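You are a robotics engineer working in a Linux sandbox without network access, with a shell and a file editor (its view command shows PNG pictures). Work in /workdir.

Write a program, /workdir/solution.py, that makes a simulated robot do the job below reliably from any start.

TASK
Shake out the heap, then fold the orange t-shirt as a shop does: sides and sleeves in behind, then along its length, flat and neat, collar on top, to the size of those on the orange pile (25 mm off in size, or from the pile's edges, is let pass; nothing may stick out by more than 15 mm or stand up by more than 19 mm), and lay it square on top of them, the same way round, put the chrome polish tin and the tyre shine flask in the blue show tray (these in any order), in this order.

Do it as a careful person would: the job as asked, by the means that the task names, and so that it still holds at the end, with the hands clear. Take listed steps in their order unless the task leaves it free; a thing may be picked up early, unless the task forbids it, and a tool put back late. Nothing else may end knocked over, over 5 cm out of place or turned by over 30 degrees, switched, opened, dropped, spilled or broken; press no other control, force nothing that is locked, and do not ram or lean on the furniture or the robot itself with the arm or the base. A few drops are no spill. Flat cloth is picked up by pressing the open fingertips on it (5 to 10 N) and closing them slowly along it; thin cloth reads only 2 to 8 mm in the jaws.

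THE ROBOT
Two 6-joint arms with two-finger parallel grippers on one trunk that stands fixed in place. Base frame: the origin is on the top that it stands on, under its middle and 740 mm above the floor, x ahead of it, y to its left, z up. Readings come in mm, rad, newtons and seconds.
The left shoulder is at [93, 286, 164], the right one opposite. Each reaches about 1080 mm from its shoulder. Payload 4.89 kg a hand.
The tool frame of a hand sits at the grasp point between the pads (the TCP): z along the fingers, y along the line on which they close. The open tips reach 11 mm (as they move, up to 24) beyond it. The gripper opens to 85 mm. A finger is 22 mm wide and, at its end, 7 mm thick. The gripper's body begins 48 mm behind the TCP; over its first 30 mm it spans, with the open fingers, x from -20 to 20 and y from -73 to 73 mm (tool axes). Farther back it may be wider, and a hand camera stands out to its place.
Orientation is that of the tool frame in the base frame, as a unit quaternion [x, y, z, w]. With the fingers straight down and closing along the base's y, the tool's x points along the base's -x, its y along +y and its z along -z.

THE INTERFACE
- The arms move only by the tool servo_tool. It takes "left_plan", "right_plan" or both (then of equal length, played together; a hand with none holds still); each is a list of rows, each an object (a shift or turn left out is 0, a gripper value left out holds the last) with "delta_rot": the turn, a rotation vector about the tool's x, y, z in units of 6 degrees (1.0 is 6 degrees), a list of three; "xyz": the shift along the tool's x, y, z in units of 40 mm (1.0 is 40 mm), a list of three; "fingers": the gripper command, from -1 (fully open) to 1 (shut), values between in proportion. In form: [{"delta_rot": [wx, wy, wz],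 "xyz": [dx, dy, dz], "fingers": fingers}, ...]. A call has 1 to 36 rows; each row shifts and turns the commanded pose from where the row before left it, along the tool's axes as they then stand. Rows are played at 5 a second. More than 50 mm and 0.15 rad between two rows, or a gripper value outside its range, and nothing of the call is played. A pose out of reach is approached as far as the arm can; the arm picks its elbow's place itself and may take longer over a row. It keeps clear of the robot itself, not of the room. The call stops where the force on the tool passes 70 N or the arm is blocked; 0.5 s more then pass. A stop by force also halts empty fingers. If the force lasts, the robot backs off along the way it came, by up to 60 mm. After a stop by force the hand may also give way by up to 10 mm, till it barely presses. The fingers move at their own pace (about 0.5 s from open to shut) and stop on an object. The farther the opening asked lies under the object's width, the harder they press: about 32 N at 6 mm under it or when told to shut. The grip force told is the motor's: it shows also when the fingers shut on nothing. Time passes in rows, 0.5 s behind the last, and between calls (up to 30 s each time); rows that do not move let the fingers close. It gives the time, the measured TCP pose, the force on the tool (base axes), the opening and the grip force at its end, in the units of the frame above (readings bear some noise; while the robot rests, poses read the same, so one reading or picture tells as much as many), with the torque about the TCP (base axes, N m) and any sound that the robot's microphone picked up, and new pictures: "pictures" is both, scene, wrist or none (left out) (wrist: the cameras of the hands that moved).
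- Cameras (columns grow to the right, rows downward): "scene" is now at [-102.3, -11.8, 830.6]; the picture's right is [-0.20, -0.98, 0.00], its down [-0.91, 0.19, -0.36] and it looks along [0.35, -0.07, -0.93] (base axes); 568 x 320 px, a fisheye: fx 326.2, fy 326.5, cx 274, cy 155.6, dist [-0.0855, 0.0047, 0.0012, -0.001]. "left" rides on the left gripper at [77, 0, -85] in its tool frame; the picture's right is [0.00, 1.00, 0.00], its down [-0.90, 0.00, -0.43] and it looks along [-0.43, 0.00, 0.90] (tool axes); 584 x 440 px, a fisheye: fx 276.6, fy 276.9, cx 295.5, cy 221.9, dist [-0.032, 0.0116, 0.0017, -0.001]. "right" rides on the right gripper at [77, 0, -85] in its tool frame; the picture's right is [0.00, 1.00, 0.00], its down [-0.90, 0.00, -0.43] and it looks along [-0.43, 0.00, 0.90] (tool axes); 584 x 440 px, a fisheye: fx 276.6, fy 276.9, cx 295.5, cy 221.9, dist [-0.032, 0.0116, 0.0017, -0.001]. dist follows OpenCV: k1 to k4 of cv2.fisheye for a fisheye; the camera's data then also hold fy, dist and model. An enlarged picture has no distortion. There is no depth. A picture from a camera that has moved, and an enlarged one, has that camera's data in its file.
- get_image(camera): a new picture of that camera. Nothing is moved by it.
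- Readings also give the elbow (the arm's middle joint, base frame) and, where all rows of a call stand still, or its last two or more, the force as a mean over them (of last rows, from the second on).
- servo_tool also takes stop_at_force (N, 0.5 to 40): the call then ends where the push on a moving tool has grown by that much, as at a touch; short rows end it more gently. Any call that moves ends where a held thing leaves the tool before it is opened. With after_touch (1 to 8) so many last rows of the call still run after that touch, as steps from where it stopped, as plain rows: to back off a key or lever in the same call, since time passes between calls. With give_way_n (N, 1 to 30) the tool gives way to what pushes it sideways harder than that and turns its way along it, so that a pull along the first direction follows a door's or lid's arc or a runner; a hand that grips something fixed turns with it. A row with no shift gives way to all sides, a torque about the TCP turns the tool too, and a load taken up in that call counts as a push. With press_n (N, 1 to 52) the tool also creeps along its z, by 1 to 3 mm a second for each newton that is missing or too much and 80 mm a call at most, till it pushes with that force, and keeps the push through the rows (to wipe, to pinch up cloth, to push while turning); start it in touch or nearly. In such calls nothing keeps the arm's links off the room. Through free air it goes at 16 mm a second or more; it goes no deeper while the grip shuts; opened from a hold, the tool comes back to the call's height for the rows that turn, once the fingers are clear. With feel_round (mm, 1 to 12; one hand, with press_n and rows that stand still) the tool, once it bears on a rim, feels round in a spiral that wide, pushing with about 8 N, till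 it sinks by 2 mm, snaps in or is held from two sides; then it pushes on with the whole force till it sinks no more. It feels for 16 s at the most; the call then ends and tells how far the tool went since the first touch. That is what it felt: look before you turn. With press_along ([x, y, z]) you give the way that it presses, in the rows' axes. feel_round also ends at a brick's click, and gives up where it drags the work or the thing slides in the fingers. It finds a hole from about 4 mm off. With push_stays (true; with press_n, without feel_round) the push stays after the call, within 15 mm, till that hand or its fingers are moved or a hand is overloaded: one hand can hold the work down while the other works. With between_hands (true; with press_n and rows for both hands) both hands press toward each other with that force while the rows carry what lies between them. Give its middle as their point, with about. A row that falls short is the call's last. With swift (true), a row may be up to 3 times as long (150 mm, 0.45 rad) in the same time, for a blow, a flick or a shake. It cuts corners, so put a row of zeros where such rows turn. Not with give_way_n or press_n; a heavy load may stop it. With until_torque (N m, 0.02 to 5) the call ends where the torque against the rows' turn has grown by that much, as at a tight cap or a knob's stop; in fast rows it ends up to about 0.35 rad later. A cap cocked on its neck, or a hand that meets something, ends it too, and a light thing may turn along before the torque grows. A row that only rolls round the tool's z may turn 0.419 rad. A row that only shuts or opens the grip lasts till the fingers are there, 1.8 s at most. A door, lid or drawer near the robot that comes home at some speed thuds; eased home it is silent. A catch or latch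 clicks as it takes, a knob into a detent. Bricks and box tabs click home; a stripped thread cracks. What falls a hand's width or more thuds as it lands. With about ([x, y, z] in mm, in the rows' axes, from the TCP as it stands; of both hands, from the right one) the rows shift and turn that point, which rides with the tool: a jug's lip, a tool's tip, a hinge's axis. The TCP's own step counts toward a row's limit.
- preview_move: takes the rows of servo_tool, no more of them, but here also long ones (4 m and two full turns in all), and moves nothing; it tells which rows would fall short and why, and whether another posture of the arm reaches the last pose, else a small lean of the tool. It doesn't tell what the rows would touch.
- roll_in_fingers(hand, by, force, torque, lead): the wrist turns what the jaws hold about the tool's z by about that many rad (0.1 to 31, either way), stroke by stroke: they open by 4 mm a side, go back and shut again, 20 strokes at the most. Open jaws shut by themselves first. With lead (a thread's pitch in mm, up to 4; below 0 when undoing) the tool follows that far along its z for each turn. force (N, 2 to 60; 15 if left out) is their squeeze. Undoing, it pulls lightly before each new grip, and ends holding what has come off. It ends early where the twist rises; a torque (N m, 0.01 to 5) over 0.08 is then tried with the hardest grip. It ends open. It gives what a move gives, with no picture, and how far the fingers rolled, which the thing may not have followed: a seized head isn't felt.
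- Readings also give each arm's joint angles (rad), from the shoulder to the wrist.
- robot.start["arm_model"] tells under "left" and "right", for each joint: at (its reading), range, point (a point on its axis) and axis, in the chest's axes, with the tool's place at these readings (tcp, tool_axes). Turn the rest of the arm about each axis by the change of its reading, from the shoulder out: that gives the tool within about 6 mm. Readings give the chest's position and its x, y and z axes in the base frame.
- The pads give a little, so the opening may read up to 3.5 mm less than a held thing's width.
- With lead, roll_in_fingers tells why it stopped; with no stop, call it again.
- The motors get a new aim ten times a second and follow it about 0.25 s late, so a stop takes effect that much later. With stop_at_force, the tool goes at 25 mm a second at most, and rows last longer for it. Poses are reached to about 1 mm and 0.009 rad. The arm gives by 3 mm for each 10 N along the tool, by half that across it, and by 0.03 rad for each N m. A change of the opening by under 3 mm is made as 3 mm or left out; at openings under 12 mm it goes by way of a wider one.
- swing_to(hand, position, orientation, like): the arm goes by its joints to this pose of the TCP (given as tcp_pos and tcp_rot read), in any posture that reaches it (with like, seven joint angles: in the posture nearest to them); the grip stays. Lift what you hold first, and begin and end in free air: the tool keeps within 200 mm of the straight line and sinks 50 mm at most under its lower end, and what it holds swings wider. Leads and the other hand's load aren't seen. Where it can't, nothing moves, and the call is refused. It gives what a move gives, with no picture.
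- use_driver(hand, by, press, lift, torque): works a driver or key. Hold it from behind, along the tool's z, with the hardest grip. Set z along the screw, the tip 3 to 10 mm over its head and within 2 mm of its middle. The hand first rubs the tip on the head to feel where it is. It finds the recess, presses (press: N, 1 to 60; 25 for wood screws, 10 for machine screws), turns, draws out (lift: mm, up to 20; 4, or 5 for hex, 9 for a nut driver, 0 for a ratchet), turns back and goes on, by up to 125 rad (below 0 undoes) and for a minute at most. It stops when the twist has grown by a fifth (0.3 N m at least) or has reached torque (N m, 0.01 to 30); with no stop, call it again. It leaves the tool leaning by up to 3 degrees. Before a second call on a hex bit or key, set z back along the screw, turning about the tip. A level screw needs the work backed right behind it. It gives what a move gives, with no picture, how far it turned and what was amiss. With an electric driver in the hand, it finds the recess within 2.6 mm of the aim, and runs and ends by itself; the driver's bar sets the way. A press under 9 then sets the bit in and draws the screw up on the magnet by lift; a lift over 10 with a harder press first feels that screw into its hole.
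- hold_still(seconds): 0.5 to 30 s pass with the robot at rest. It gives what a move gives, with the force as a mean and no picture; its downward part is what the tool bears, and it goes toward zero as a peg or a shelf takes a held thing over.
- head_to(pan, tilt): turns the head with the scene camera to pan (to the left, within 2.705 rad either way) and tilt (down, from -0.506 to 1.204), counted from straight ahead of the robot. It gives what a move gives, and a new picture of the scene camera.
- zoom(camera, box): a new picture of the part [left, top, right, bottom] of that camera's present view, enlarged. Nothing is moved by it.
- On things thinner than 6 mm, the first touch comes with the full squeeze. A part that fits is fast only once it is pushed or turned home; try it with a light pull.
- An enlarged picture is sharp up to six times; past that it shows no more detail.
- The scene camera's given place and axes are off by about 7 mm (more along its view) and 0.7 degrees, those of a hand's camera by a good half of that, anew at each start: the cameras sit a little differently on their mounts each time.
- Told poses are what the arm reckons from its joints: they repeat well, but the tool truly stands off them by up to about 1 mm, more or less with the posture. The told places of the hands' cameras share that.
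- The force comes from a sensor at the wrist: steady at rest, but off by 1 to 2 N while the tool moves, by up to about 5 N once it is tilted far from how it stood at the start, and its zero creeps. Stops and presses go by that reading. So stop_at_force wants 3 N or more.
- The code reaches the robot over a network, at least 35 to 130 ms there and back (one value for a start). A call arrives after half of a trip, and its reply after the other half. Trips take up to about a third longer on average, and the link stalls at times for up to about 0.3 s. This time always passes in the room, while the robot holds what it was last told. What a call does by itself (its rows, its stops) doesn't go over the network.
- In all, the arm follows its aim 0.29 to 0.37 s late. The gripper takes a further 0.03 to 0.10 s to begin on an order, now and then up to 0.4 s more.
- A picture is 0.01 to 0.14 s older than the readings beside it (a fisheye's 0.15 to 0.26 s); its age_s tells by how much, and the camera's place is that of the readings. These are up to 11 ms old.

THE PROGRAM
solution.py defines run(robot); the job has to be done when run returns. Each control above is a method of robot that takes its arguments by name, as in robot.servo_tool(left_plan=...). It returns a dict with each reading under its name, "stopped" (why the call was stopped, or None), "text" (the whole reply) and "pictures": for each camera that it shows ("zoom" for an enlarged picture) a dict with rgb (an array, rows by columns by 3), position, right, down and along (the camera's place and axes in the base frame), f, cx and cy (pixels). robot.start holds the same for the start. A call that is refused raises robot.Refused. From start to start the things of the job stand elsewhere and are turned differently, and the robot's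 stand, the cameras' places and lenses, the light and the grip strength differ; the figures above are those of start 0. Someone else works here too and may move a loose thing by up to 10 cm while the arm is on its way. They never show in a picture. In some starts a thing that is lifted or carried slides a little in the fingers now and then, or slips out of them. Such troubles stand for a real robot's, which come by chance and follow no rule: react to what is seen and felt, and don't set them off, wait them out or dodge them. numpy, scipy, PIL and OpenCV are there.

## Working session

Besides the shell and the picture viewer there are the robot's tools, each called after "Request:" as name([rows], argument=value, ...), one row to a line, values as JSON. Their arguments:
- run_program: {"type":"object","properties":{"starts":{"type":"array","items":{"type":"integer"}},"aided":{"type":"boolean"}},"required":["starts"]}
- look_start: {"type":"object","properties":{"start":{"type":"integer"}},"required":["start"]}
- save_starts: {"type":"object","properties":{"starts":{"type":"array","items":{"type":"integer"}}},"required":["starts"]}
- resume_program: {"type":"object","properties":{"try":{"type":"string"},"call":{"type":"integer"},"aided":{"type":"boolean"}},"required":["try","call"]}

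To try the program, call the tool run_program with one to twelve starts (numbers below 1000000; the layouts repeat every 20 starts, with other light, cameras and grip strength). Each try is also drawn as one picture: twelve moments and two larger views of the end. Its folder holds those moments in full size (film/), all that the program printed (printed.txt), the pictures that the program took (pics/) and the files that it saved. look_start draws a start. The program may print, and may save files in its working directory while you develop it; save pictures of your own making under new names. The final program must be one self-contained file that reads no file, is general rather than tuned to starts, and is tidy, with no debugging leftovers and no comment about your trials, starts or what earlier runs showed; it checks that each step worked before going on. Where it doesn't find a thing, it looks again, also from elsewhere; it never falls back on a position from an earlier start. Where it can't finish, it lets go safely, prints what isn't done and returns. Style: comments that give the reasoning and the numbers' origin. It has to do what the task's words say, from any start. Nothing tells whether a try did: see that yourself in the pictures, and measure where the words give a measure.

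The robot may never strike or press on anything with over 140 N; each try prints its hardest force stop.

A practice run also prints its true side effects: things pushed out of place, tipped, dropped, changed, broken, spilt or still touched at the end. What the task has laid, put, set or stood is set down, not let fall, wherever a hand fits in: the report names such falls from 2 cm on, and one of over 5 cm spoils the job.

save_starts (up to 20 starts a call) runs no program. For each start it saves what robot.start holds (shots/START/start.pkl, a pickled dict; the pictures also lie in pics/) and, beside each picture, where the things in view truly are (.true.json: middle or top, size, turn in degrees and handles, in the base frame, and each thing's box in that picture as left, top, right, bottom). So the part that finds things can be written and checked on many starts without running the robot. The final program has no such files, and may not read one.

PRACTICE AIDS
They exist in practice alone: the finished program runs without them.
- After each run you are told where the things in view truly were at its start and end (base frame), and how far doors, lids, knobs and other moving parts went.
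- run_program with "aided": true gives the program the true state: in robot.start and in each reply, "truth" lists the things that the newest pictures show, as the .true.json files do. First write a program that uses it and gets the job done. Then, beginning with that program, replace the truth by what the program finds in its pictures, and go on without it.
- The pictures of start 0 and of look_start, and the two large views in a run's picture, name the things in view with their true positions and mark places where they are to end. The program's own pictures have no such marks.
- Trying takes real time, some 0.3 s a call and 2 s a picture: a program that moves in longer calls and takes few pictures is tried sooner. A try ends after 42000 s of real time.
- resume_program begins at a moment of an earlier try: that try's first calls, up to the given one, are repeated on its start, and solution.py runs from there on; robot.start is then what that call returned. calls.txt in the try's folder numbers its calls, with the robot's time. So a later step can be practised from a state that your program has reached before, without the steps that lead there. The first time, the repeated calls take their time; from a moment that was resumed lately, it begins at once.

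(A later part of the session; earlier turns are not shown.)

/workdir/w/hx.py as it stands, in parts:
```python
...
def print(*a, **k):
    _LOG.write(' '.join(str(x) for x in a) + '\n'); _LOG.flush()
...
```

```bash
cd /workdir; wc -l solution.py w/p1.py w/p2.py w/p3.py w/hx.py w/r1.py w/r2.py w/v13.py; cat w/v13.py; ls runs | tail -20
```

```text
  1233 solution.py
   245 w/p1.py
   263 w/p2.py
   542 w/p3.py
    66 w/hx.py
    39 w/r1.py
    74 w/r2.py
     4 w/v13.py
  2466 total
SPLITS.update({'lay_face_down': [5], 'fold_hem': [2], 'stack': [3, 5, 9]})
REHEARSE = []; MINUTES = 85; LATE = 45
VARIANTS = {1: dict(SIDE_SPAN=608), 7: dict(SIDE_SPAN=614, SLEEVE_LEAN=55), 3: dict(PIN_INSET=40),
            16: dict(SIDE_SPAN=620, SLEEVE_LEAN=55, ROLL_OVER=210), 9: dict(HEM_FLAP_BACK=50, HEM_AHEAD=35, HEM_TRAVEL=290), 10: dict(SIDE_SPAN=614, PIN_INSET=56, SLEEVE_LEAN=45)}
009_start3
009_start6
010_start0
010_start1
010_start16
010_start17
010_start6
010_start7
011_start0
011_start16
011_start17
011_start18
011_start3
011_start6
012_start0
012_start1
012_start17
012_start18
012_start6
012_start7
```

Request:
run_program(starts=[1,7,3,16,9,10], aided=true)

```text
start 1: the program ran to its end; ended at 343 s after 211 calls; force stops 0; side effects: none; picture: runs/013_start1/film.png
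truly, at the start (base frame, mm): orange t-shirt middle [590.0, 262.0, 44.0], its own corners (two of the hem, then the upper outer ends) [[518.0, 323.0, 4.0], [611.0, 268.0, 2.0], [444.0, 230.0, 12.0], [583.0, 353.0, 1.0]], the middle of its top edge [645.0, 162.0, 5.0], 12% lying open; chrome polish tin middle [396.0, -99.0, 28.0], turned -179.0 degrees; meet tray top [226.0, 59.0, 4.0], turned 45.0 degrees; tyre shine flask middle [397.0, -189.0, 62.0], turned -179.0 degrees; polish board middle [396.0, -144.0, 5.0], turned -179.0 degrees; folded orange t-shirt middle [649.0, 654.0, 29.0], turned 59.0 degrees
truly, at the end (base frame, mm): orange t-shirt middle [671.0, 645.0, 54.0], its own corners (two of the hem, then the upper outer ends) [[513.0, 669.0, 54.0], [591.0, 759.0, 57.0], [686.0, 675.0, 48.0], [671.0, 653.0, 62.0]], the middle of its top edge [557.0, 726.0, 59.0], 26% lying open; chrome polish tin middle [254.0, 34.0, 22.0], turned -180.0 degrees; meet tray top [226.0, 59.0, 4.0], turned 45.0 degrees; tyre shine flask middle [201.0, 87.0, 56.0], turned -134.0 degrees; polish board middle [396.0, -144.0, 5.0], turned -179.0 degrees
['shake_out', 'lay_face_down', 'fold_side', 'fold_hem', 'turn_packet', 'turn_packet', 'stack']

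start 7: the program ran to its end; ended at 305 s after 181 calls; force stops 0; side effects: none; picture: runs/013_start7/film.png
truly, at the start (base frame, mm): orange t-shirt middle [590.0, 262.0, 44.0], its own corners (two of the hem, then the upper outer ends) [[518.0, 323.0, 4.0], [611.0, 268.0, 2.0], [444.0, 230.0, 12.0], [583.0, 353.0, 1.0]], the middle of its top edge [645.0, 162.0, 5.0], 12% lying open; chrome polish tin middle [394.0, -140.0, 28.0], turned -66.0 degrees; meet tray top [228.0, 49.0, 4.0], turned 27.0 degrees; tyre shine flask middle [476.0, -103.0, 62.0], turned -66.0 degrees; polish board middle [435.0, -121.0, 5.0], turned -66.0 degrees; folded orange t-shirt middle [686.0, 653.0, 29.0], turned 49.0 degrees
truly, at the end (base frame, mm): orange t-shirt middle [712.0, 638.0, 54.0], its own corners (two of the hem, then the upper outer ends) [[605.0, 696.0, 46.0], [628.0, 776.0, 45.0], [734.0, 639.0, 44.0], [716.0, 667.0, 64.0]], the middle of its top edge [638.0, 699.0, 95.0], 25% lying open; chrome polish tin middle [247.0, 18.0, 22.0], turned -70.0 degrees; meet tray top [228.0, 49.0, 4.0], turned 27.0 degrees; tyre shine flask middle [213.0, 81.0, 56.0], turned -153.0 degrees; polish board middle [436.0, -121.0, 5.0], turned -66.0 degrees
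['shake_out', 'lay_face_down', 'fold_side', 'fold_hem', 'turn_packet', 'turn_packet', 'stack']

start 3: the program ran to its end; ended at 322 s after 196 calls; force stops 0; side effects: none; picture: runs/013_start3/film.png
truly, at the start (base frame, mm): orange t-shirt middle [519.0, 333.0, 44.0], its own corners (two of the hem, then the upper outer ends) [[447.0, 393.0, 4.0], [540.0, 338.0, 2.0], [374.0, 301.0, 12.0], [513.0, 424.0, 1.0]], the middle of its top edge [574.0, 233.0, 5.0], 12% lying open; chrome polish tin middle [368.0, 18.0, 28.0], turned 176.0 degrees; meet tray top [174.0, 84.0, 4.0], turned 45.0 degrees; tyre shine flask middle [362.0, -72.0, 62.0], turned 176.0 degrees; polish board middle [365.0, -27.0, 5.0], turned 176.0 degrees; folded orange t-shirt middle [616.0, 715.0, 29.0], turned 44.0 degrees; folded orange t-shirt middle [624.0, 715.0, 10.0], turned 41.0 degrees
truly, at the end (base frame, mm): orange t-shirt middle [662.0, 709.0, 56.0], its own corners (two of the hem, then the upper outer ends) [[660.0, 635.0, 77.0], [630.0, 861.0, 47.0], [686.0, 730.0, 74.0], [587.0, 602.0, 40.0]], the middle of its top edge [515.0, 801.0, 41.0], 27% lying open; chrome polish tin middle [196.0, 53.0, 22.0], turned 178.0 degrees; meet tray top [174.0, 84.0, 4.0], turned 45.0 degrees; tyre shine flask middle [140.0, 109.0, 56.0], turned -135.0 degrees
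['shake_out', 'lay_face_down', 'fold_side', 'fold_hem', 'fold_hem', 'turn_packet', 'turn_packet', 'stack']

start 16: the program ran to its end; ended at 290 s after 182 calls; force stops 0; side effects: none; picture: runs/013_start16/film.png
truly, at the start (base frame, mm): orange t-shirt middle [535.0, 183.0, 44.0], its own corners (two of the hem, then the upper outer ends) [[606.0, 123.0, 4.0], [514.0, 178.0, 2.0], [680.0, 215.0, 12.0], [541.0, 92.0, 1.0]], the middle of its top edge [479.0, 283.0, 5.0], 12% lying open; chrome polish tin middle [286.0, -194.0, 28.0], turned -49.0 degrees; meet tray top [207.0, 24.0, 4.0], turned 82.0 degrees; tyre shine flask middle [354.0, -134.0, 62.0], turned -49.0 degrees; polish board middle [320.0, -164.0, 5.0], turned -49.0 degrees; folded orange t-shirt middle [619.0, 606.0, 29.0], turned 49.0 degrees
truly, at the end (base frame, mm): orange t-shirt middle [652.0, 608.0, 55.0], its own corners (two of the hem, then the upper outer ends) [[785.0, 527.0, 37.0], [564.0, 767.0, 41.0], [683.0, 598.0, 50.0], [565.0, 518.0, 40.0]], the middle of its top edge [505.0, 723.0, 41.0], 29% lying open; chrome polish tin middle [242.0, 16.0, 22.0], turned -50.0 degrees; meet tray top [207.0, 24.0, 4.0], turned 82.0 degrees; tyre shine flask middle [171.0, 26.0, 56.0], turned -97.0 degrees; polish board middle [320.0, -164.0, 5.0], turned -49.0 degrees
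['shake_out', 'lay_face_down', 'fold_side', 'fold_hem', 'turn_packet', 'turn_packet', 'stack']

start 9: the program ran to its end; ended at 291 s after 182 calls; force stops 0; side effects: none; picture: runs/013_start9/film.png
truly, at the start (base frame, mm): orange t-shirt middle [570.0, 218.0, 44.0], its own corners (two of the hem, then the upper outer ends) [[642.0, 158.0, 4.0], [549.0, 213.0, 2.0], [715.0, 250.0, 12.0], [576.0, 128.0, 1.0]], the middle of its top edge [515.0, 318.0, 5.0], 12% lying open; chrome polish tin middle [365.0, -172.0, 28.0], turned -23.0 degrees; meet tray top [238.0, 81.0, 4.0], turned 42.0 degrees; tyre shine flask middle [400.0, -89.0, 62.0], turned -23.0 degrees; polish board middle [383.0, -130.0, 5.0], turned -23.0 degrees
truly, at the end (base frame, mm): orange t-shirt middle [693.0, 666.0, 54.0], its own corners (two of the hem, then the upper outer ends) [[552.0, 698.0, 52.0], [600.0, 781.0, 49.0], [682.0, 678.0, 44.0], [712.0, 679.0, 54.0]], the middle of its top edge [594.0, 751.0, 48.0], 27% lying open; chrome polish tin middle [258.0, 51.0, 22.0], turned -21.0 degrees; meet tray top [238.0, 81.0, 4.0], turned 42.0 degrees; tyre shine flask middle [205.0, 110.0, 56.0], turned 42.0 degrees; polish board middle [382.0, -131.0, 5.0], turned -23.0 degrees
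['shake_out', 'lay_face_down', 'fold_side', 'fold_hem', 'turn_packet', 'turn_packet', 'stack']

start 10: the program ran to its end; ended at 295 s after 181 calls; force stops 0; side effects: none; picture: runs/013_start10/film.png
truly, at the start (base frame, mm): orange t-shirt middle [519.0, 191.0, 44.0], its own corners (two of the hem, then the upper outer ends) [[447.0, 252.0, 4.0], [540.0, 197.0, 2.0], [374.0, 159.0, 12.0], [513.0, 282.0, 1.0]], the middle of its top edge [574.0, 92.0, 5.0], 12% lying open; chrome polish tin middle [411.0, -146.0, 28.0], turned 149.0 degrees; meet tray top [209.0, -14.0, 4.0], turned 31.0 degrees; tyre shine flask middle [364.0, -222.0, 62.0], turned 149.0 degrees; polish board middle [387.0, -184.0, 5.0], turned 149.0 degrees
truly, at the end (base frame, mm): orange t-shirt middle [614.0, 584.0, 54.0], its own corners (two of the hem, then the upper outer ends) [[532.0, 657.0, 51.0], [544.0, 732.0, 49.0], [592.0, 561.0, 44.0], [618.0, 571.0, 49.0]], the middle of its top edge [547.0, 715.0, 62.0], 26% lying open; chrome polish tin middle [228.0, -46.0, 22.0], turned 149.0 degrees; meet tray top [209.0, -14.0, 4.0], turned 31.0 degrees; tyre shine flask middle [189.0, 21.0, 56.0], turned -149.0 degrees; polish board middle [387.0, -184.0, 5.0], turned 149.0 degrees
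['shake_out', 'lay_face_down', 'fold_side', 'fold_hem', 'turn_packet', 'turn_packet', 'stack']
```

```bash
cd /workdir; ls runs/013_start1 runs/013_start1/* | head -120
```

```text
runs/013_start1/calls.txt
runs/013_start1/film.png
runs/013_start1/g_09_left.png
runs/013_start1/g_09_right.png
runs/013_start1/log.pkl
runs/013_start1/log.txt
runs/013_start1/printed.txt
runs/013_start1/s_01_after_.png
runs/013_start1/s_02_after_shake_out.png
runs/013_start1/s_03_lay_face_down5.png
runs/013_start1/s_04_after_lay_face_down.png
runs/013_start1/s_05_after_fold_side.png
runs/013_start1/s_06_fold_hem2.png
runs/013_start1/s_07_after_fold_hem.png
runs/013_start1/s_08_after_turn_packet.png
runs/013_start1/s_09_after_turn_packet.png
runs/013_start1/s_10_stack3.png
runs/013_start1/s_11_stack5.png
runs/013_start1/s_12_stack9.png
runs/013_start1/s_13_stacked.png
runs/013_start1/s_14_returned.png
runs/013_start1/solution.py
runs/013_start1/st_05_fold_side.pkl
runs/013_start1/st_07_fold_hem.pkl
runs/013_start1/st_09_turn_packet.pkl
runs/013_start1/st_13_stack.pkl
runs/013_start1/v_00_.png
runs/013_start1/v_01_shake_out.png
runs/013_start1/v_02_lay_face_down.png
runs/013_start1/v_03_fold_side.png
runs/013_start1/v_04_fold_hem.png
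runs/013_start1/v_05_turn_packet.png
runs/013_start1/v_06_turn_packet.png
runs/013_start1/v_pile.png
runs/013_start1/v_pile0.png

runs/013_start1:
calls.txt
film
film.png
g_09_left.png
g_09_right.png
log.pkl
log.txt
pics
printed.txt
s_01_after_.png
s_02_after_shake_out.png
s_03_lay_face_down5.png
s_04_after_lay_face_down.png
s_05_after_fold_side.png
s_06_fold_hem2.png
s_07_after_fold_hem.png
s_08_after_turn_packet.png
s_09_after_turn_packet.png
s_10_stack3.png
s_11_stack5.png
s_12_stack9.png
s_13_stacked.png
s_14_returned.png
solution.py
st_05_fold_side.pkl
st_07_fold_hem.pkl
st_09_turn_packet.pkl
st_13_stack.pkl
v_00_.png
v_01_shake_out.png
v_02_lay_face_down.png
v_03_fold_side.png
v_04_fold_hem.png
v_05_turn_packet.png
v_06_turn_packet.png
v_pile.png
v_pile0.png

runs/013_start1/film:
00_0s.png
01_12s.png
02_41s.png
03_65s.png
04_86s.png
05_107s.png
06_136s.png
07_161s.png
08_193s.png
09_232s.png
10_293s.png
11_343s.png

runs/013_start1/pics:
000_left.json
000_left.png
000_right.json
000_right.png
000_scene.json
000_scene.png
001_scene.json
001_scene.png
004_zoom.json
004_zoom.png
008_zoom.json
008_zoom.png
012_zoom.json
012_zoom.png
015_zoom.json
015_zoom.png
016_zoom.json
016_zoom.png
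025_zoom.json
025_zoom.png
034_zoom.json
034_zoom.png
035_zoom.json
035_zoom.png
042_zoom.json
042_zoom.png
047_zoom.json
047_zoom.png
048_zoom.json
048_zoom.png
```

View /workdir/runs/013_start1/film.png

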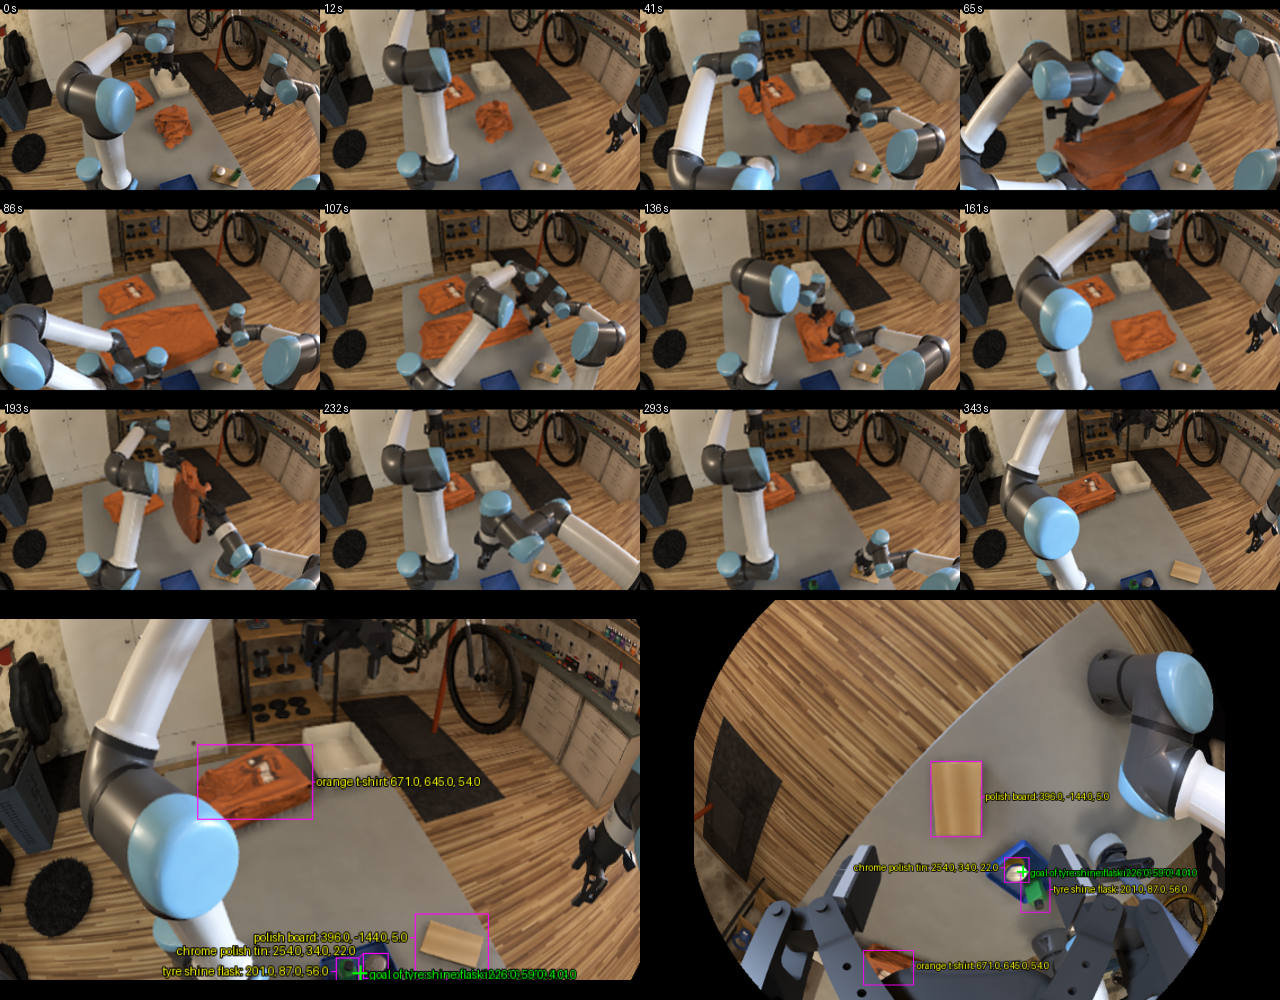

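```bash
cd /workdir; cat w/show.py; SC=1 COLS=3 python3 w/show.py '013_*' 'v_pile.png'; python3 -c "
from PIL import Image; print(Image.open('w/t.png').size)"
```

```text
import sys,glob,os
sys.path.insert(0,'/workdir/w')
from geo import *
# show.py run_dir pattern... -> w/t.png
d=sys.argv[1]; a=[]
sc=float(os.environ.get('SC',1)); cols=int(os.environ.get('COLS',3))
for pat in sys.argv[2:]:
    for f in sorted(glob.glob(f'/workdir/runs/{d}/{pat}')):
        im=cv2.imread(f); im=cv2.resize(im,None,fx=sc,fy=sc,interpolation=cv2.INTER_AREA)
        cv2.putText(im,f.split('/')[3][:12]+' '+os.path.basename(f)[:-4],(4,14),0,0.45,(0,255,0),1); a.append(im)
cv2.imwrite('/workdir/w/t.png',tile(a,cols))
(1200, 802)
```

```bash
cd /workdir; cat w/p1.py w/p2.py
```

```text
"""Folds a heaped t-shirt onto the pile of folded ones, then puts the tin and the flask in the tray.

Lengths are in mm and angles in rad. All places are in the bench's axes: u runs along the bench,
away from the robot, v across it to the left, z up from its top.

The shirt is handled in short actions. Each ends with the shirt lying free, and a picture from
above then decides on the next one, so a slip or a poor fold is simply met by an earlier action:

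  heap -> diagonal -> face down, far side folded -> strip -> packet -> turned round -> on the pile
"""
import cv2
import numpy as np
from scipy.spatial.transform import Rotation

L, R = "left", "right"
DEG = np.pi / 180
UP = np.array([0.0, 0.0, 1.0])
TO_BENCH = Rotation.from_rotvec(-45 * DEG * UP)  # the robot is mounted at 45 degrees to its bench
FINGERS_DOWN = Rotation.from_quat([0, 1, 0, 0])

# The arms, from robot.start["arm_model"]: where their feet stand, the shoulder's height, the length
# of upper arm plus forearm, and the wrist's offsets (behind the TCP, sideways, along the last link).
FOOT = {L: np.array([339.0, 255.0]), R: np.array([-255.0, -339.0])}
SHOULDER_Z, ARM_LENGTH, WRIST_BACK, WRIST_SIDE, WRIST_LINK = 164, 817, 242, 134, 100
MAX_STRETCH = 0.985  # of ARM_LENGTH; the elbow's stop is just beyond
# An arm's own foot and shoulder keep its fingertips this far from their axis: on the bench, and above them.
FOOT_CLEARANCE, SHOULDER_CLEARANCE = 140, 105
OPEN, FINGER, FINGER_WIDTH = 85, 7, 22


class Trouble(Exception):
    """An action did not work out. The hands let go and the scene is looked at again."""


def vec(*values):
    return np.array(values, float)


def norm(a):
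    return np.linalg.norm(a, axis=-1)


def unit(a):
    return a / norm(a)


def heading(angle):
    return vec(np.cos(angle), np.sin(angle))


def angle_of(d):
    return np.arctan2(d[1], d[0])


def left_of(d):
    return vec(-d[1], d[0])


def right_of(d):
    return vec(d[1], -d[0])


def wrap(angle, period=2 * np.pi):
    return (angle + period / 2) % period - period / 2


# ------------------------------------------------------------------------------------------ arms

def tip_reach(gap):
    """How far the fingertips stand beyond the TCP: they swing on 57 mm links, from 11 to 24 mm."""
    return np.sqrt(57 ** 2 - (gap / 2 - 5.5) ** 2) - 32.7


def tilt(lean):
    """The turn that makes downward fingers point towards `lean`, by as many rad as it is long."""
    return Rotation.from_rotvec([lean[1], -lean[0], 0])


class Pose:
    """A hand, told by the point between its fingertips, since that is what holds the cloth.

    yaw is the way the hand's camera faces; the jaws close across it. gap None keeps the opening.
    """

    def __init__(self, at, z, yaw, lean=(0, 0), gap=None):
        self.at, self.z, self.yaw, self.lean, self.gap = vec(*at), z, yaw, vec(*lean), gap

    @classmethod
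    def of(cls, tips, rotation, near_yaw=0):
        along = rotation.apply(UP)
        lean = along[:2] / max(norm(along[:2]), 1e-9) * np.arccos(np.clip(-along[2], -1, 1))
        facing = (tilt(lean).inv() * rotation).apply([-1, 0, 0])
        return cls(tips[:2], tips[2], near_yaw + wrap(angle_of(facing) - near_yaw), lean)

    @property
    def tips(self):
        return vec(*self.at, self.z)

    @property
    def rotation(self):
        return tilt(self.lean) * Rotation.from_rotvec(self.yaw * UP) * FINGERS_DOWN

    def but(self, **changes):
        return Pose(**{**vars(self), **changes})

    def turned(self, rotvec):
        """Turned about the fingertips."""
        return Pose.of(self.tips, Rotation.from_rotvec(rotvec) * self.rotation, self.yaw).but(gap=self.gap)

    def towards(self, other, share):
        return Pose(*(getattr(self, k) + share * (getattr(other, k) - getattr(self, k))
                      for k in ("at", "z", "yaw", "lean")))


def arm_stretch(hand, tcp, along):
    """How far the arm is stretched (1 is straight), and its wrist's distance from its foot's axis."""
    wrist = tcp - WRIST_BACK * along - vec(*FOOT[hand], SHOULDER_Z)
    radius = norm(wrist[..., :2])
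    offset = np.arcsin(WRIST_SIDE / np.maximum(radius, WRIST_SIDE))
    swing = np.arctan2(wrist[..., 1], wrist[..., 0]) + (offset if hand == L else -offset)
    side = np.stack([-np.sin(swing), np.cos(swing), 0 * swing], -1)
    link = np.cross(along, side)
    forearm_end = wrist - WRIST_LINK * link / (norm(link)[..., None] + 1e-9)
    return np.sqrt(np.maximum(norm(forearm_end) ** 2 - WRIST_SIDE ** 2, 0)) / ARM_LENGTH, radius


def within_reach(hand, pose, gap):
    """The TCP and rotation for a pose, leaned about the fingertips as little as the arm needs."""
    outward = unit(pose.at - FOOT[hand])
    angles = np.arange(-100, 101) * DEG
    turns = Rotation.from_rotvec(np.outer(angles, [outward[1], -outward[0], 0]))
    along = turns.apply(pose.rotation.apply(UP))
    tcp = pose.tips - tip_reach(gap) * along
    stretch, radius = arm_stretch(hand, tcp, along)
    # Near the bench the wrist must stay 268 mm from the foot's axis to clear the shoulder, above it 240.
    least_radius = np.interp(pose.z, [80, 180], [268, 240])
    excess = np.maximum(stretch - MAX_STRETCH, 0) * ARM_LENGTH + np.maximum(least_radius - radius, 0)
    best = int(np.argmin(excess + np.abs(angles) + 1e3 * (along[:, 2] > 0.05)))
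    return tcp[best], turns[best] * pose.rotation


def resting(hand, pose, height):
    """The pose raised or lowered till the lowest corner of its fingertips is at that height."""
    rise_x, rise_y, _ = np.abs(within_reach(hand, pose.but(z=height + 10), pose.gap)[1].as_matrix()[2])
    return pose.but(z=height + FINGER_WIDTH / 2 * rise_x + (pose.gap / 2 + FINGER) * rise_y)


class Arms:
    """Turns waypoints into rows of servo_tool, and keeps the newest readings."""

    def __init__(self, robot):
        self.robot, self.state = robot, robot.start
        self.asked = {hand: self.gap(hand) for hand in (L, R)}

    def gap(self, hand):
        return min(self.state[hand + "_grip_width"], OPEN)

    def push(self, hand):
        """The upward force on the hand. Its zero creeps, so only differences count."""
        return self.state[hand + "_contact_force"][2]

    def moment(self, hand):
        return TO_BENCH.apply(self.state[hand + "_moment"])

    def tool(self, hand):
        return (TO_BENCH.apply(self.state[hand + "_tcp_pos"]),
                TO_BENCH * Rotation.from_quat(self.state[hand + "_tcp_rot"]))

    def pose(self, hand):
        tcp, rotation = self.tool(hand)
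        joints = self.state[hand + "_joint angles"]
        # The first and last joint tell on which turn the yaw is, so that no move winds the wrist up.
        rough_yaw = (joints[0] - joints[-1]) * (1 if hand == R else -1) - 45 * DEG
        return Pose.of(tcp + tip_reach(self.asked[hand]) * rotation.apply(UP), rotation, rough_yaw)

    def rows(self, ways, steps):
        """The rows for each hand, evenly paced within each leg, and the leg that each row belongs to."""
        last = {hand: self.tool(hand) for hand in ways}
        start = {hand: self.pose(hand) for hand in ways}
        gaps = dict(self.asked)
        plans, legs = {hand: [] for hand in ways}, []
        for leg, step in enumerate(steps):
            goal = {hand: way[min(leg, len(way) - 1)] for hand, way in ways.items()}
            before = dict(gaps)
            gaps.update({hand: g.gap for hand, g in goal.items() if g.gap is not None})

            def tool_at(hand, share):
                gap = before[hand] + share * (gaps[hand] - before[hand])
                return within_reach(hand, start[hand].towards(goal[hand], share), gap)

            turn = np.clip(step / 340, 0.14, 0.42)  # just under the limits of plain and swift rows
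            shares, effort = np.linspace(0, 1, 13), np.zeros(13)
            for hand in ways:
                tools = [last[hand]] + [tool_at(hand, s) for s in shares[1:]]
                for i, (a, b) in enumerate(zip(tools, tools[1:]), 1):
                    effort[i] = max(effort[i], norm(b[0] - a[0]) / step, (a[1].inv() * b[1]).magnitude() / turn, 1e-6)
            count = int(np.ceil(effort.sum()))
            for share in np.interp(np.arange(1, count + 1) / count, np.cumsum(effort) / effort.sum(), shares):
                moves = {}
                for hand in ways:
                    (p0, r0), (p1, r1) = last[hand], tool_at(hand, share)
                    moves[hand] = (p1 - p0, (r0.inv() * r1).as_rotvec(), r0)
                    last[hand] = p1, r1
                # The lean for reach can set in abruptly; such a row is cut up to stay within the limits.
                limit = 3 if step > 50 else 1
                parts = int(max(max(norm(d) / 49.5, norm(w) / 0.149) for d, w, _ in moves.values()) / limit) + 1
                for part in range(parts):
                    legs.append(leg)
                    for hand, (shift, spin, r0) in moves.items():
                        axes = r0 * Rotation.from_rotvec(spin * part / parts)
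                        row = {"xyz": (axes.inv().apply(shift) / parts / 40).tolist(),
                               "delta_rot": (spin / parts / (6 * DEG)).tolist()}
                        if goal[hand].gap is not None:
                            row["fingers"] = float(1 - 2 * goal[hand].gap / OPEN)
                        plans[hand].append(row)
            start = goal
        return plans, legs

    def move(self, ways, step=48, **options):
        """Plays the hands' lists of poses together. step is the mm per row, one for all legs or one each."""
        count = max(map(len, ways.values()))
        steps = list(np.broadcast_to(step, count))
        plans, legs = self.rows(ways, steps)
        if max(steps) > 50:
            options["swift"] = True
        for first in range(0, len(legs), 36):
            part = {hand: plan[first:first + 36] for hand, plan in plans.items()}
            self.state = self.robot.servo_tool(**{hand + "_plan": rows for hand, rows in part.items()}, **options)
            short = [int(text.split()[1].strip(",")) for key, text in self.state.items() if "out of reach" in key]
            for hand, rows in part.items():
                for row in rows[:min(short, default=36)]:
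                    self.asked[hand] = (1 - row["fingers"]) * OPEN / 2 if "fingers" in row else self.asked[hand]
            if self.state["stopped"]:
                self.asked.update({hand: self.gap(hand) for hand in ways})
                if "stop_at_force" in options:
                    return
                raise Trouble("a move was stopped: " + self.state["stopped"])
            if short:
                # A row that falls short ends the call. A waypoint may be skipped, the goal may not.
                leg = legs[first + min(short) - 1] + 1
                if leg < count:
                    rest = {hand: way[min(leg, len(way) - 1):] for hand, way in ways.items()}
                    return self.move(rest, steps[leg:], **{k: v for k, v in options.items() if k != "swift"})
                if any(norm(self.pose(hand).tips - way[-1].tips) > 15 for hand, way in ways.items()):
                    raise Trouble("a hand can't get to its goal")


# -------------------------------------------------------------------------------------- pictures

# The shirt lying flat, measured from above: x across from its middle, y from the hem.
HALF_WIDTH, HALF_SPAN, LENGTH = 229, 352, 667  # to the side seam, to the sleeve's tip, to the collar's points
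COLLAR_WIDTH, NECK_DEPTH = 152, 23  # between the collar's points
PILE_WIDTH, PILE_LENGTH, PILE_TOP = 286, 372, 39
FOLD_X = PILE_WIDTH / 2
CUFF_TO_FOLD = 240
TRAY_TOP, TRAY_FLOOR, BOARD_TOP = 30, 4, 10
TIN_WIDTH, TIN_HEIGHT = 52, 36
FLASK_WIDTH, FLASK_DEPTH, FLASK_SHOULDER, FLASK_HEIGHT = 44, 30, 85, 103


class Box:
    """A rectangle on the bench. `axis` runs along its length."""

    def __init__(self, middle, axis, width, length):
        self.middle, self.axis, self.width, self.length = middle, axis, width, length
        self.across = right_of(axis)

    @classmethod
    def around(cls, points):
        middle, (a, b), degrees = cv2.minAreaRect(points.astype(np.float32))
        axis = heading(degrees * DEG) if a > b else left_of(heading(degrees * DEG))
        return cls(vec(*middle), axis if axis[1] > 0 else -axis, min(a, b), max(a, b))

    def point(self, x, y):
        return self.middle + x * self.across + y * self.axis

    def corners(self, margin=0):
        x, y = self.width / 2 + margin, self.length / 2 + margin
        return np.array([self.point(x, y), self.point(-x, y), self.point(-x, -y), self.point(x, -y)])

    def outside(self, points):
        """How far points lie outside; negative within."""
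        d = points - self.middle
        return np.maximum(np.abs(d @ self.across) - self.width / 2, np.abs(d @ self.axis) - self.length / 2)


class Picture:
    """An enlarged picture of a hand's camera; those have no distortion."""

    def __init__(self, picture, shift):
        self.rgb, self.f, self.centre = picture["rgb"], picture["f"], vec(picture["cx"], picture["cy"])
        self.position = TO_BENCH.apply(picture["position"]) + shift
        self.axes = TO_BENCH.apply([picture[k] for k in ("right", "down", "along")])

    def pixels(self, points):
        d = (points - self.position) @ self.axes.T
        return self.centre + self.f * d[..., :2] / np.maximum(d[..., 2:], 1)

    def seen_on(self, points, z, plane):
        """Where points at height z appear on a map of another plane."""
        eye = self.position
        return eye[:2] + (points - eye[:2]) * (eye[2] - plane) / (eye[2] - z)


class Map:
    """A picture redrawn to scale on the level plane at height z, its colours relative to the grey bench."""

    def __init__(self, picture, z, low, high, cell=1.5):
        self.picture, self.z, self.low, self.cell = picture, z, vec(*low), cell
        self.places = np.stack(np.meshgrid(*(np.arange(a, b, cell) for a, b in zip(low, high))), -1)
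        pixels = picture.pixels(np.dstack([self.places, np.full(self.places.shape[:2], z)])).astype(np.float32)
        rgb = cv2.GaussianBlur(cv2.remap(picture.rgb, pixels, None, cv2.INTER_LINEAR), (3, 3), 0) + 1.0
        whole = picture.rgb[::4, ::4].reshape(-1, 3) + 1.0
        green, blue = whole[:, 1] / whole[:, 0], whole[:, 2] / whole[:, 0]
        grey = whole[(green > 0.84) & (blue > 0.68) & (blue < 1.3) & (whole[:, 0] > 70)]
        self.rgb = rgb / (np.median(grey, 0) if len(grey) else 128)
        self.seen = rgb.sum(-1) > 4
        self.green, self.blue = self.rgb[..., 1] / self.rgb[..., 0], self.rgb[..., 2] / self.rgb[..., 0]

    def cells(self, points):
        return np.round((points - self.low) / self.cell).astype(np.int32)

    def disc(self, diameter):
        return cv2.getStructuringElement(cv2.MORPH_ELLIPSE, (int(diameter / self.cell) | 1,) * 2)

    def is_plain(self):
        return (np.abs(self.green - 1) < 0.08) & (np.abs(self.blue - 1) < 0.17) & self.seen

    def is_blue(self):
        return (self.blue > 1.8) & (self.blue > 1.25 * self.green)

    def is_green(self):
        return (self.green > 1.3) & (self.green > 1.3 * self.blue)

    def is_wood(self):
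        return (self.green > 0.7) & (self.green < 0.92) & (self.blue > 0.35) & (self.blue < 0.75)

    def is_orange(self):
        # The cloth has green/red 0.48, and 0.69 where it blurs half into the bench. Parts of the
        # wooden floor reach that too, so the looser test only counts right beside plain cloth.
        sure = cv2.morphologyEx(np.uint8((self.green < 0.6) & (self.blue < 0.42)), cv2.MORPH_OPEN, self.disc(7))
        return (self.green < 0.69) & (self.blue < 0.55) & (cv2.dilate(sure, self.disc(13)) > 0)

    def blobs(self, mask, least_area, bridge=3):
        """The patches of a mask, largest first, with holes filled and gaps up to `bridge` closed."""
        mask = cv2.morphologyEx(np.uint8(mask), cv2.MORPH_CLOSE, self.disc(bridge))
        mask = cv2.morphologyEx(mask, cv2.MORPH_OPEN, self.disc(5))
        contours, _ = cv2.findContours(mask, cv2.RETR_EXTERNAL, cv2.CHAIN_APPROX_NONE)
        contours = [c for c in contours if cv2.contourArea(c) * self.cell ** 2 > least_area]
        return [Blob(self, c) for c in sorted(contours, key=cv2.contourArea, reverse=True)]

    def hidden_by(self, box, height):
        """The cells that a thing of that height covers in this picture."""
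        corners = box.corners(8)
        seen = np.vstack([self.picture.seen_on(corners, z, self.z) for z in (0, height)])
        mask = np.zeros(self.seen.shape, np.uint8)
        return cv2.fillConvexPoly(mask, cv2.convexHull(self.cells(seen)), 1) > 0


class Blob:
    """A patch on a map."""

    def __init__(self, chart, contour):
        self.map = chart
        self.mask = cv2.drawContours(np.zeros(chart.seen.shape, np.uint8), [contour], -1, 1, -1) > 0
        self.outline = chart.low + contour[:, 0] * chart.cell
        self.points = chart.places[self.mask]
        self.middle, self.area = self.points.mean(0), len(self.points) * chart.cell ** 2
        self.box = Box.around(self.outline)
        self.fill = self.area / (self.box.width * self.box.length)

    def extreme(self, direction):
        return self.outline[np.argmax(self.outline @ direction)]

    def edge(self, start, direction):
        """Where the patch ends on the line through `start`, going along `direction`."""
        d = self.outline - start
        along = (d @ direction)[np.abs(d @ left_of(direction)) < 3]
        if not len(along):
            raise Trouble("the shirt's outline is not where it should be")
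        return start + along.max() * direction

    def inward(self, point):
        """The direction from a point of the outline into the patch."""
        return unit(self.points[norm(self.points - point) < 45].mean(0) - point)

    def print_middle(self):
        """The middle of the white print, which is on the shirt's front; None if it doesn't show."""
        white = self.mask & (self.map.green > 0.8) & (self.map.rgb[..., 1] > 0.95)
        white &= cv2.erode(np.uint8(self.mask), self.map.disc(25)) > 0
        # Its white parts cover about 5000 mm^2.
        return self.map.places[white].mean(0) if white.sum() * self.map.cell ** 2 > 2500 else None

    def walk(self, start, distance, direction):
        """The point of the outline at that distance from `start`, on the side that `direction` tells."""
        ring = self.outline[np.abs(norm(self.outline - start) - distance) < 2]
        if not len(ring):
            raise Trouble("the shirt's outline is not where it should be")
        return ring[np.argmax(ring @ direction)]

    def collar(self):
        """The middle between the collar's points and the way it faces: the hull bridges the neck there."""
        hull = cv2.convexHull(self.outline.astype(np.float32))[:, 0].astype(float)
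        found = []
        for a, b in zip(hull, np.roll(hull, 1, 0)):
            top, axis = (a + b) / 2, left_of(unit(b - a))
            axis = axis * np.sign((top - self.middle) @ axis)
            if abs(norm(b - a) - COLLAR_WIDTH) < 30 and unit(top - self.middle) @ axis > 0.9:
                found.append((abs((top - self.edge(top, axis)) @ axis - NECK_DEPTH), top, axis))
        misfit, *collar = min(found, key=lambda entry: entry[0], default=[np.inf])
        return collar if misfit < 14 else None


def bench_edges(chart):
    """v of the bench's right and left edge: the widest band in which its grey shows."""
    share = chart.is_plain()[:, np.abs(chart.places[0, :, 0] - 560) < 220].mean(1)
    ends = np.flatnonzero(np.diff(np.r_[0, share > 0.12, 0])).reshape(-1, 2)
    if not len(ends):
        raise Trouble("the bench is not in view")
    return chart.low[1] + ends[np.argmax(np.diff(ends)), :] * chart.cell


def as_diagonal(shirt):
    """Grips for lay_face_down and the shirt's axis at the first, if it lies as lay_diagonal leaves it.

    The sleeve that hung free then lies flat at the near left, its top edge running away from the robot.
    """
    corner, cuff = shirt.extreme(vec(0, -1)), shirt.extreme(vec(-1, 1))
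    if norm(shirt.outline - cuff).max() < 400:
        return None
    # From the sleeve's tip it is 254 to where the side fold meets the shoulder, at 34 degrees to the hem.
    shoulder = shirt.walk(cuff, CUFF_TO_FOLD, vec(1, 1))
    top_edge = unit(shoulder - cuff)
    axis = heading(angle_of(top_edge) + 56 * DEG)
    bulge = (shirt.edge((cuff + shoulder) / 2, left_of(top_edge)) - cuff) @ left_of(top_edge)
    square = norm(shirt.edge(cuff + 25 * top_edge, right_of(top_edge)) - cuff)
    # The cuff is 135 wide with the armpit's notch behind it.
    if abs(angle_of(top_edge)) < 40 * DEG and abs(bulge - 5) < 17 and square > 90 and 400 < norm(shoulder - corner) < 650:
        return shoulder - 20 * axis, corner + 18 * shirt.inward(corner), axis
    return None


def as_flat(shirt, top, axis):
    """The same grips on a shirt that lies either face up, if its near half is spread out."""
    across = right_of(axis)
    corner = shirt.extreme(-across - 1.5 * axis)
    side, hem = (unit(shirt.walk(corner, 150, way) - corner) for way in (axis, across))
    # With one side folded in it still covers 250000 mm^2, and its collar's middle is 705 from a hem corner.
    if axis[1] < 0.8 or shirt.area < 215000 or not 630 < norm(top - corner) < 735 or abs(side @ hem) > 0.4:
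        return None
    shoulder = shirt.edge(top - FOLD_X * across, axis)
    return shoulder - 20 * axis, corner + 18 * shirt.inward(corner), axis


def as_half_folded(shirt, top, axis):
    """A point of the far fold, its direction, and the near sleeve's tip and hem corner, if all lie right."""
    for _ in range(2):
        fold = np.array([shirt.edge(top - y * axis, right_of(axis)) for y in np.linspace(70, 570, 9)])
        axis = unit(fold[:4].mean(0) - fold[5:].mean(0))
    across = right_of(axis)
    tip, corner = shirt.extreme(-across), shirt.extreme(-across - 1.5 * axis)
    places = (np.array([fold.mean(0), tip, corner]) - top) @ across
    if np.ptp(fold @ across) < 35 and (np.abs(places - (FOLD_X, -HALF_SPAN, -HALF_WIDTH)) < (35, 60, 70)).all():
        return fold.mean(0), axis, tip, corner
    return None


def as_folded(shirt, axis):
    """The rectangle of a shirt whose sides are folded in, and how far its outline strays from it."""
    for _ in range(2):
        along = (shirt.outline - shirt.middle) @ axis
        # The shoulders slope for the top 35 mm, and the other end's corners are rounded.
        stations = shirt.middle + np.outer(np.linspace(along.min() + 40, along.max() - 65, 9), axis)
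        sides = [np.array([shirt.edge(s, side * right_of(axis)) for s in stations]) for side in (-1, 1)]
        centres = np.mean(sides, 0)
        axis = unit(centres[5:].mean(0) - centres[:4].mean(0))
    middle, across = centres.mean(0), right_of(axis)
    bottom = np.mean([shirt.edge(middle + x * across, -axis) for x in np.linspace(-80, 80, 5)], 0) @ axis
    top = (shirt.outline @ axis).max()
    box = Box(middle + ((top + bottom) / 2 - middle @ axis) * axis, axis, norm(sides[1] - sides[0]).mean(), top - bottom)
    return box, max(np.abs(box.outside(np.vstack(sides))).max(), box.outside(shirt.outline).max())


def find_tray(picture, near):
    chart = Map(picture, TRAY_TOP, near - 250, near + 250)
    return next((b.box for b in chart.blobs(chart.is_blue(), 1.5e4, 9) if 110 < b.box.width < 160), None)


def find_flask(picture, near):
    """The flask's green shoulders. Its sides show as well unless the camera is right above it."""
    chart = Map(picture, BOARD_TOP + FLASK_SHOULDER, near - 250, near + 250, 1)
    return next((b.box for b in chart.blobs(chart.is_green(), 500, 25)), None)


def find_tin(picture, near):
    """The tin's lid mirrors the room, so it is known by its round rim rather than by a colour."""
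    chart = Map(picture, BOARD_TOP + TIN_HEIGHT, near - 250, near + 250, 1)
    shade = cv2.GaussianBlur(np.log(chart.rgb), (0, 0), 1)
    slope_v, slope_u = np.gradient(shade, axis=(0, 1))
    rim = []
    for d in heading(np.arange(0, 360, 10) * DEG).T:
        outward, sideways = (np.abs(slope_u * a + slope_v * b).max(-1) for a, b in (d, left_of(d)))
        edge = cv2.dilate(np.clip((outward - sideways) / 0.03, 0, 1), chart.disc(3))
        rim.append(np.roll(edge, -np.round(TIN_WIDTH / 2 * d[::-1]).astype(int), (0, 1)))
    score = cv2.GaussianBlur(np.mean(rim, 0), (0, 0), 1)
    best = np.unravel_index(np.argmax(score), score.shape)
    # All of the rim has to show: the flask and the tray's corners make up as much as 0.87 of a circle.
    return Box(chart.places[best], vec(0, 1), TIN_WIDTH, TIN_WIDTH) if score[best] > 0.9 else None
```

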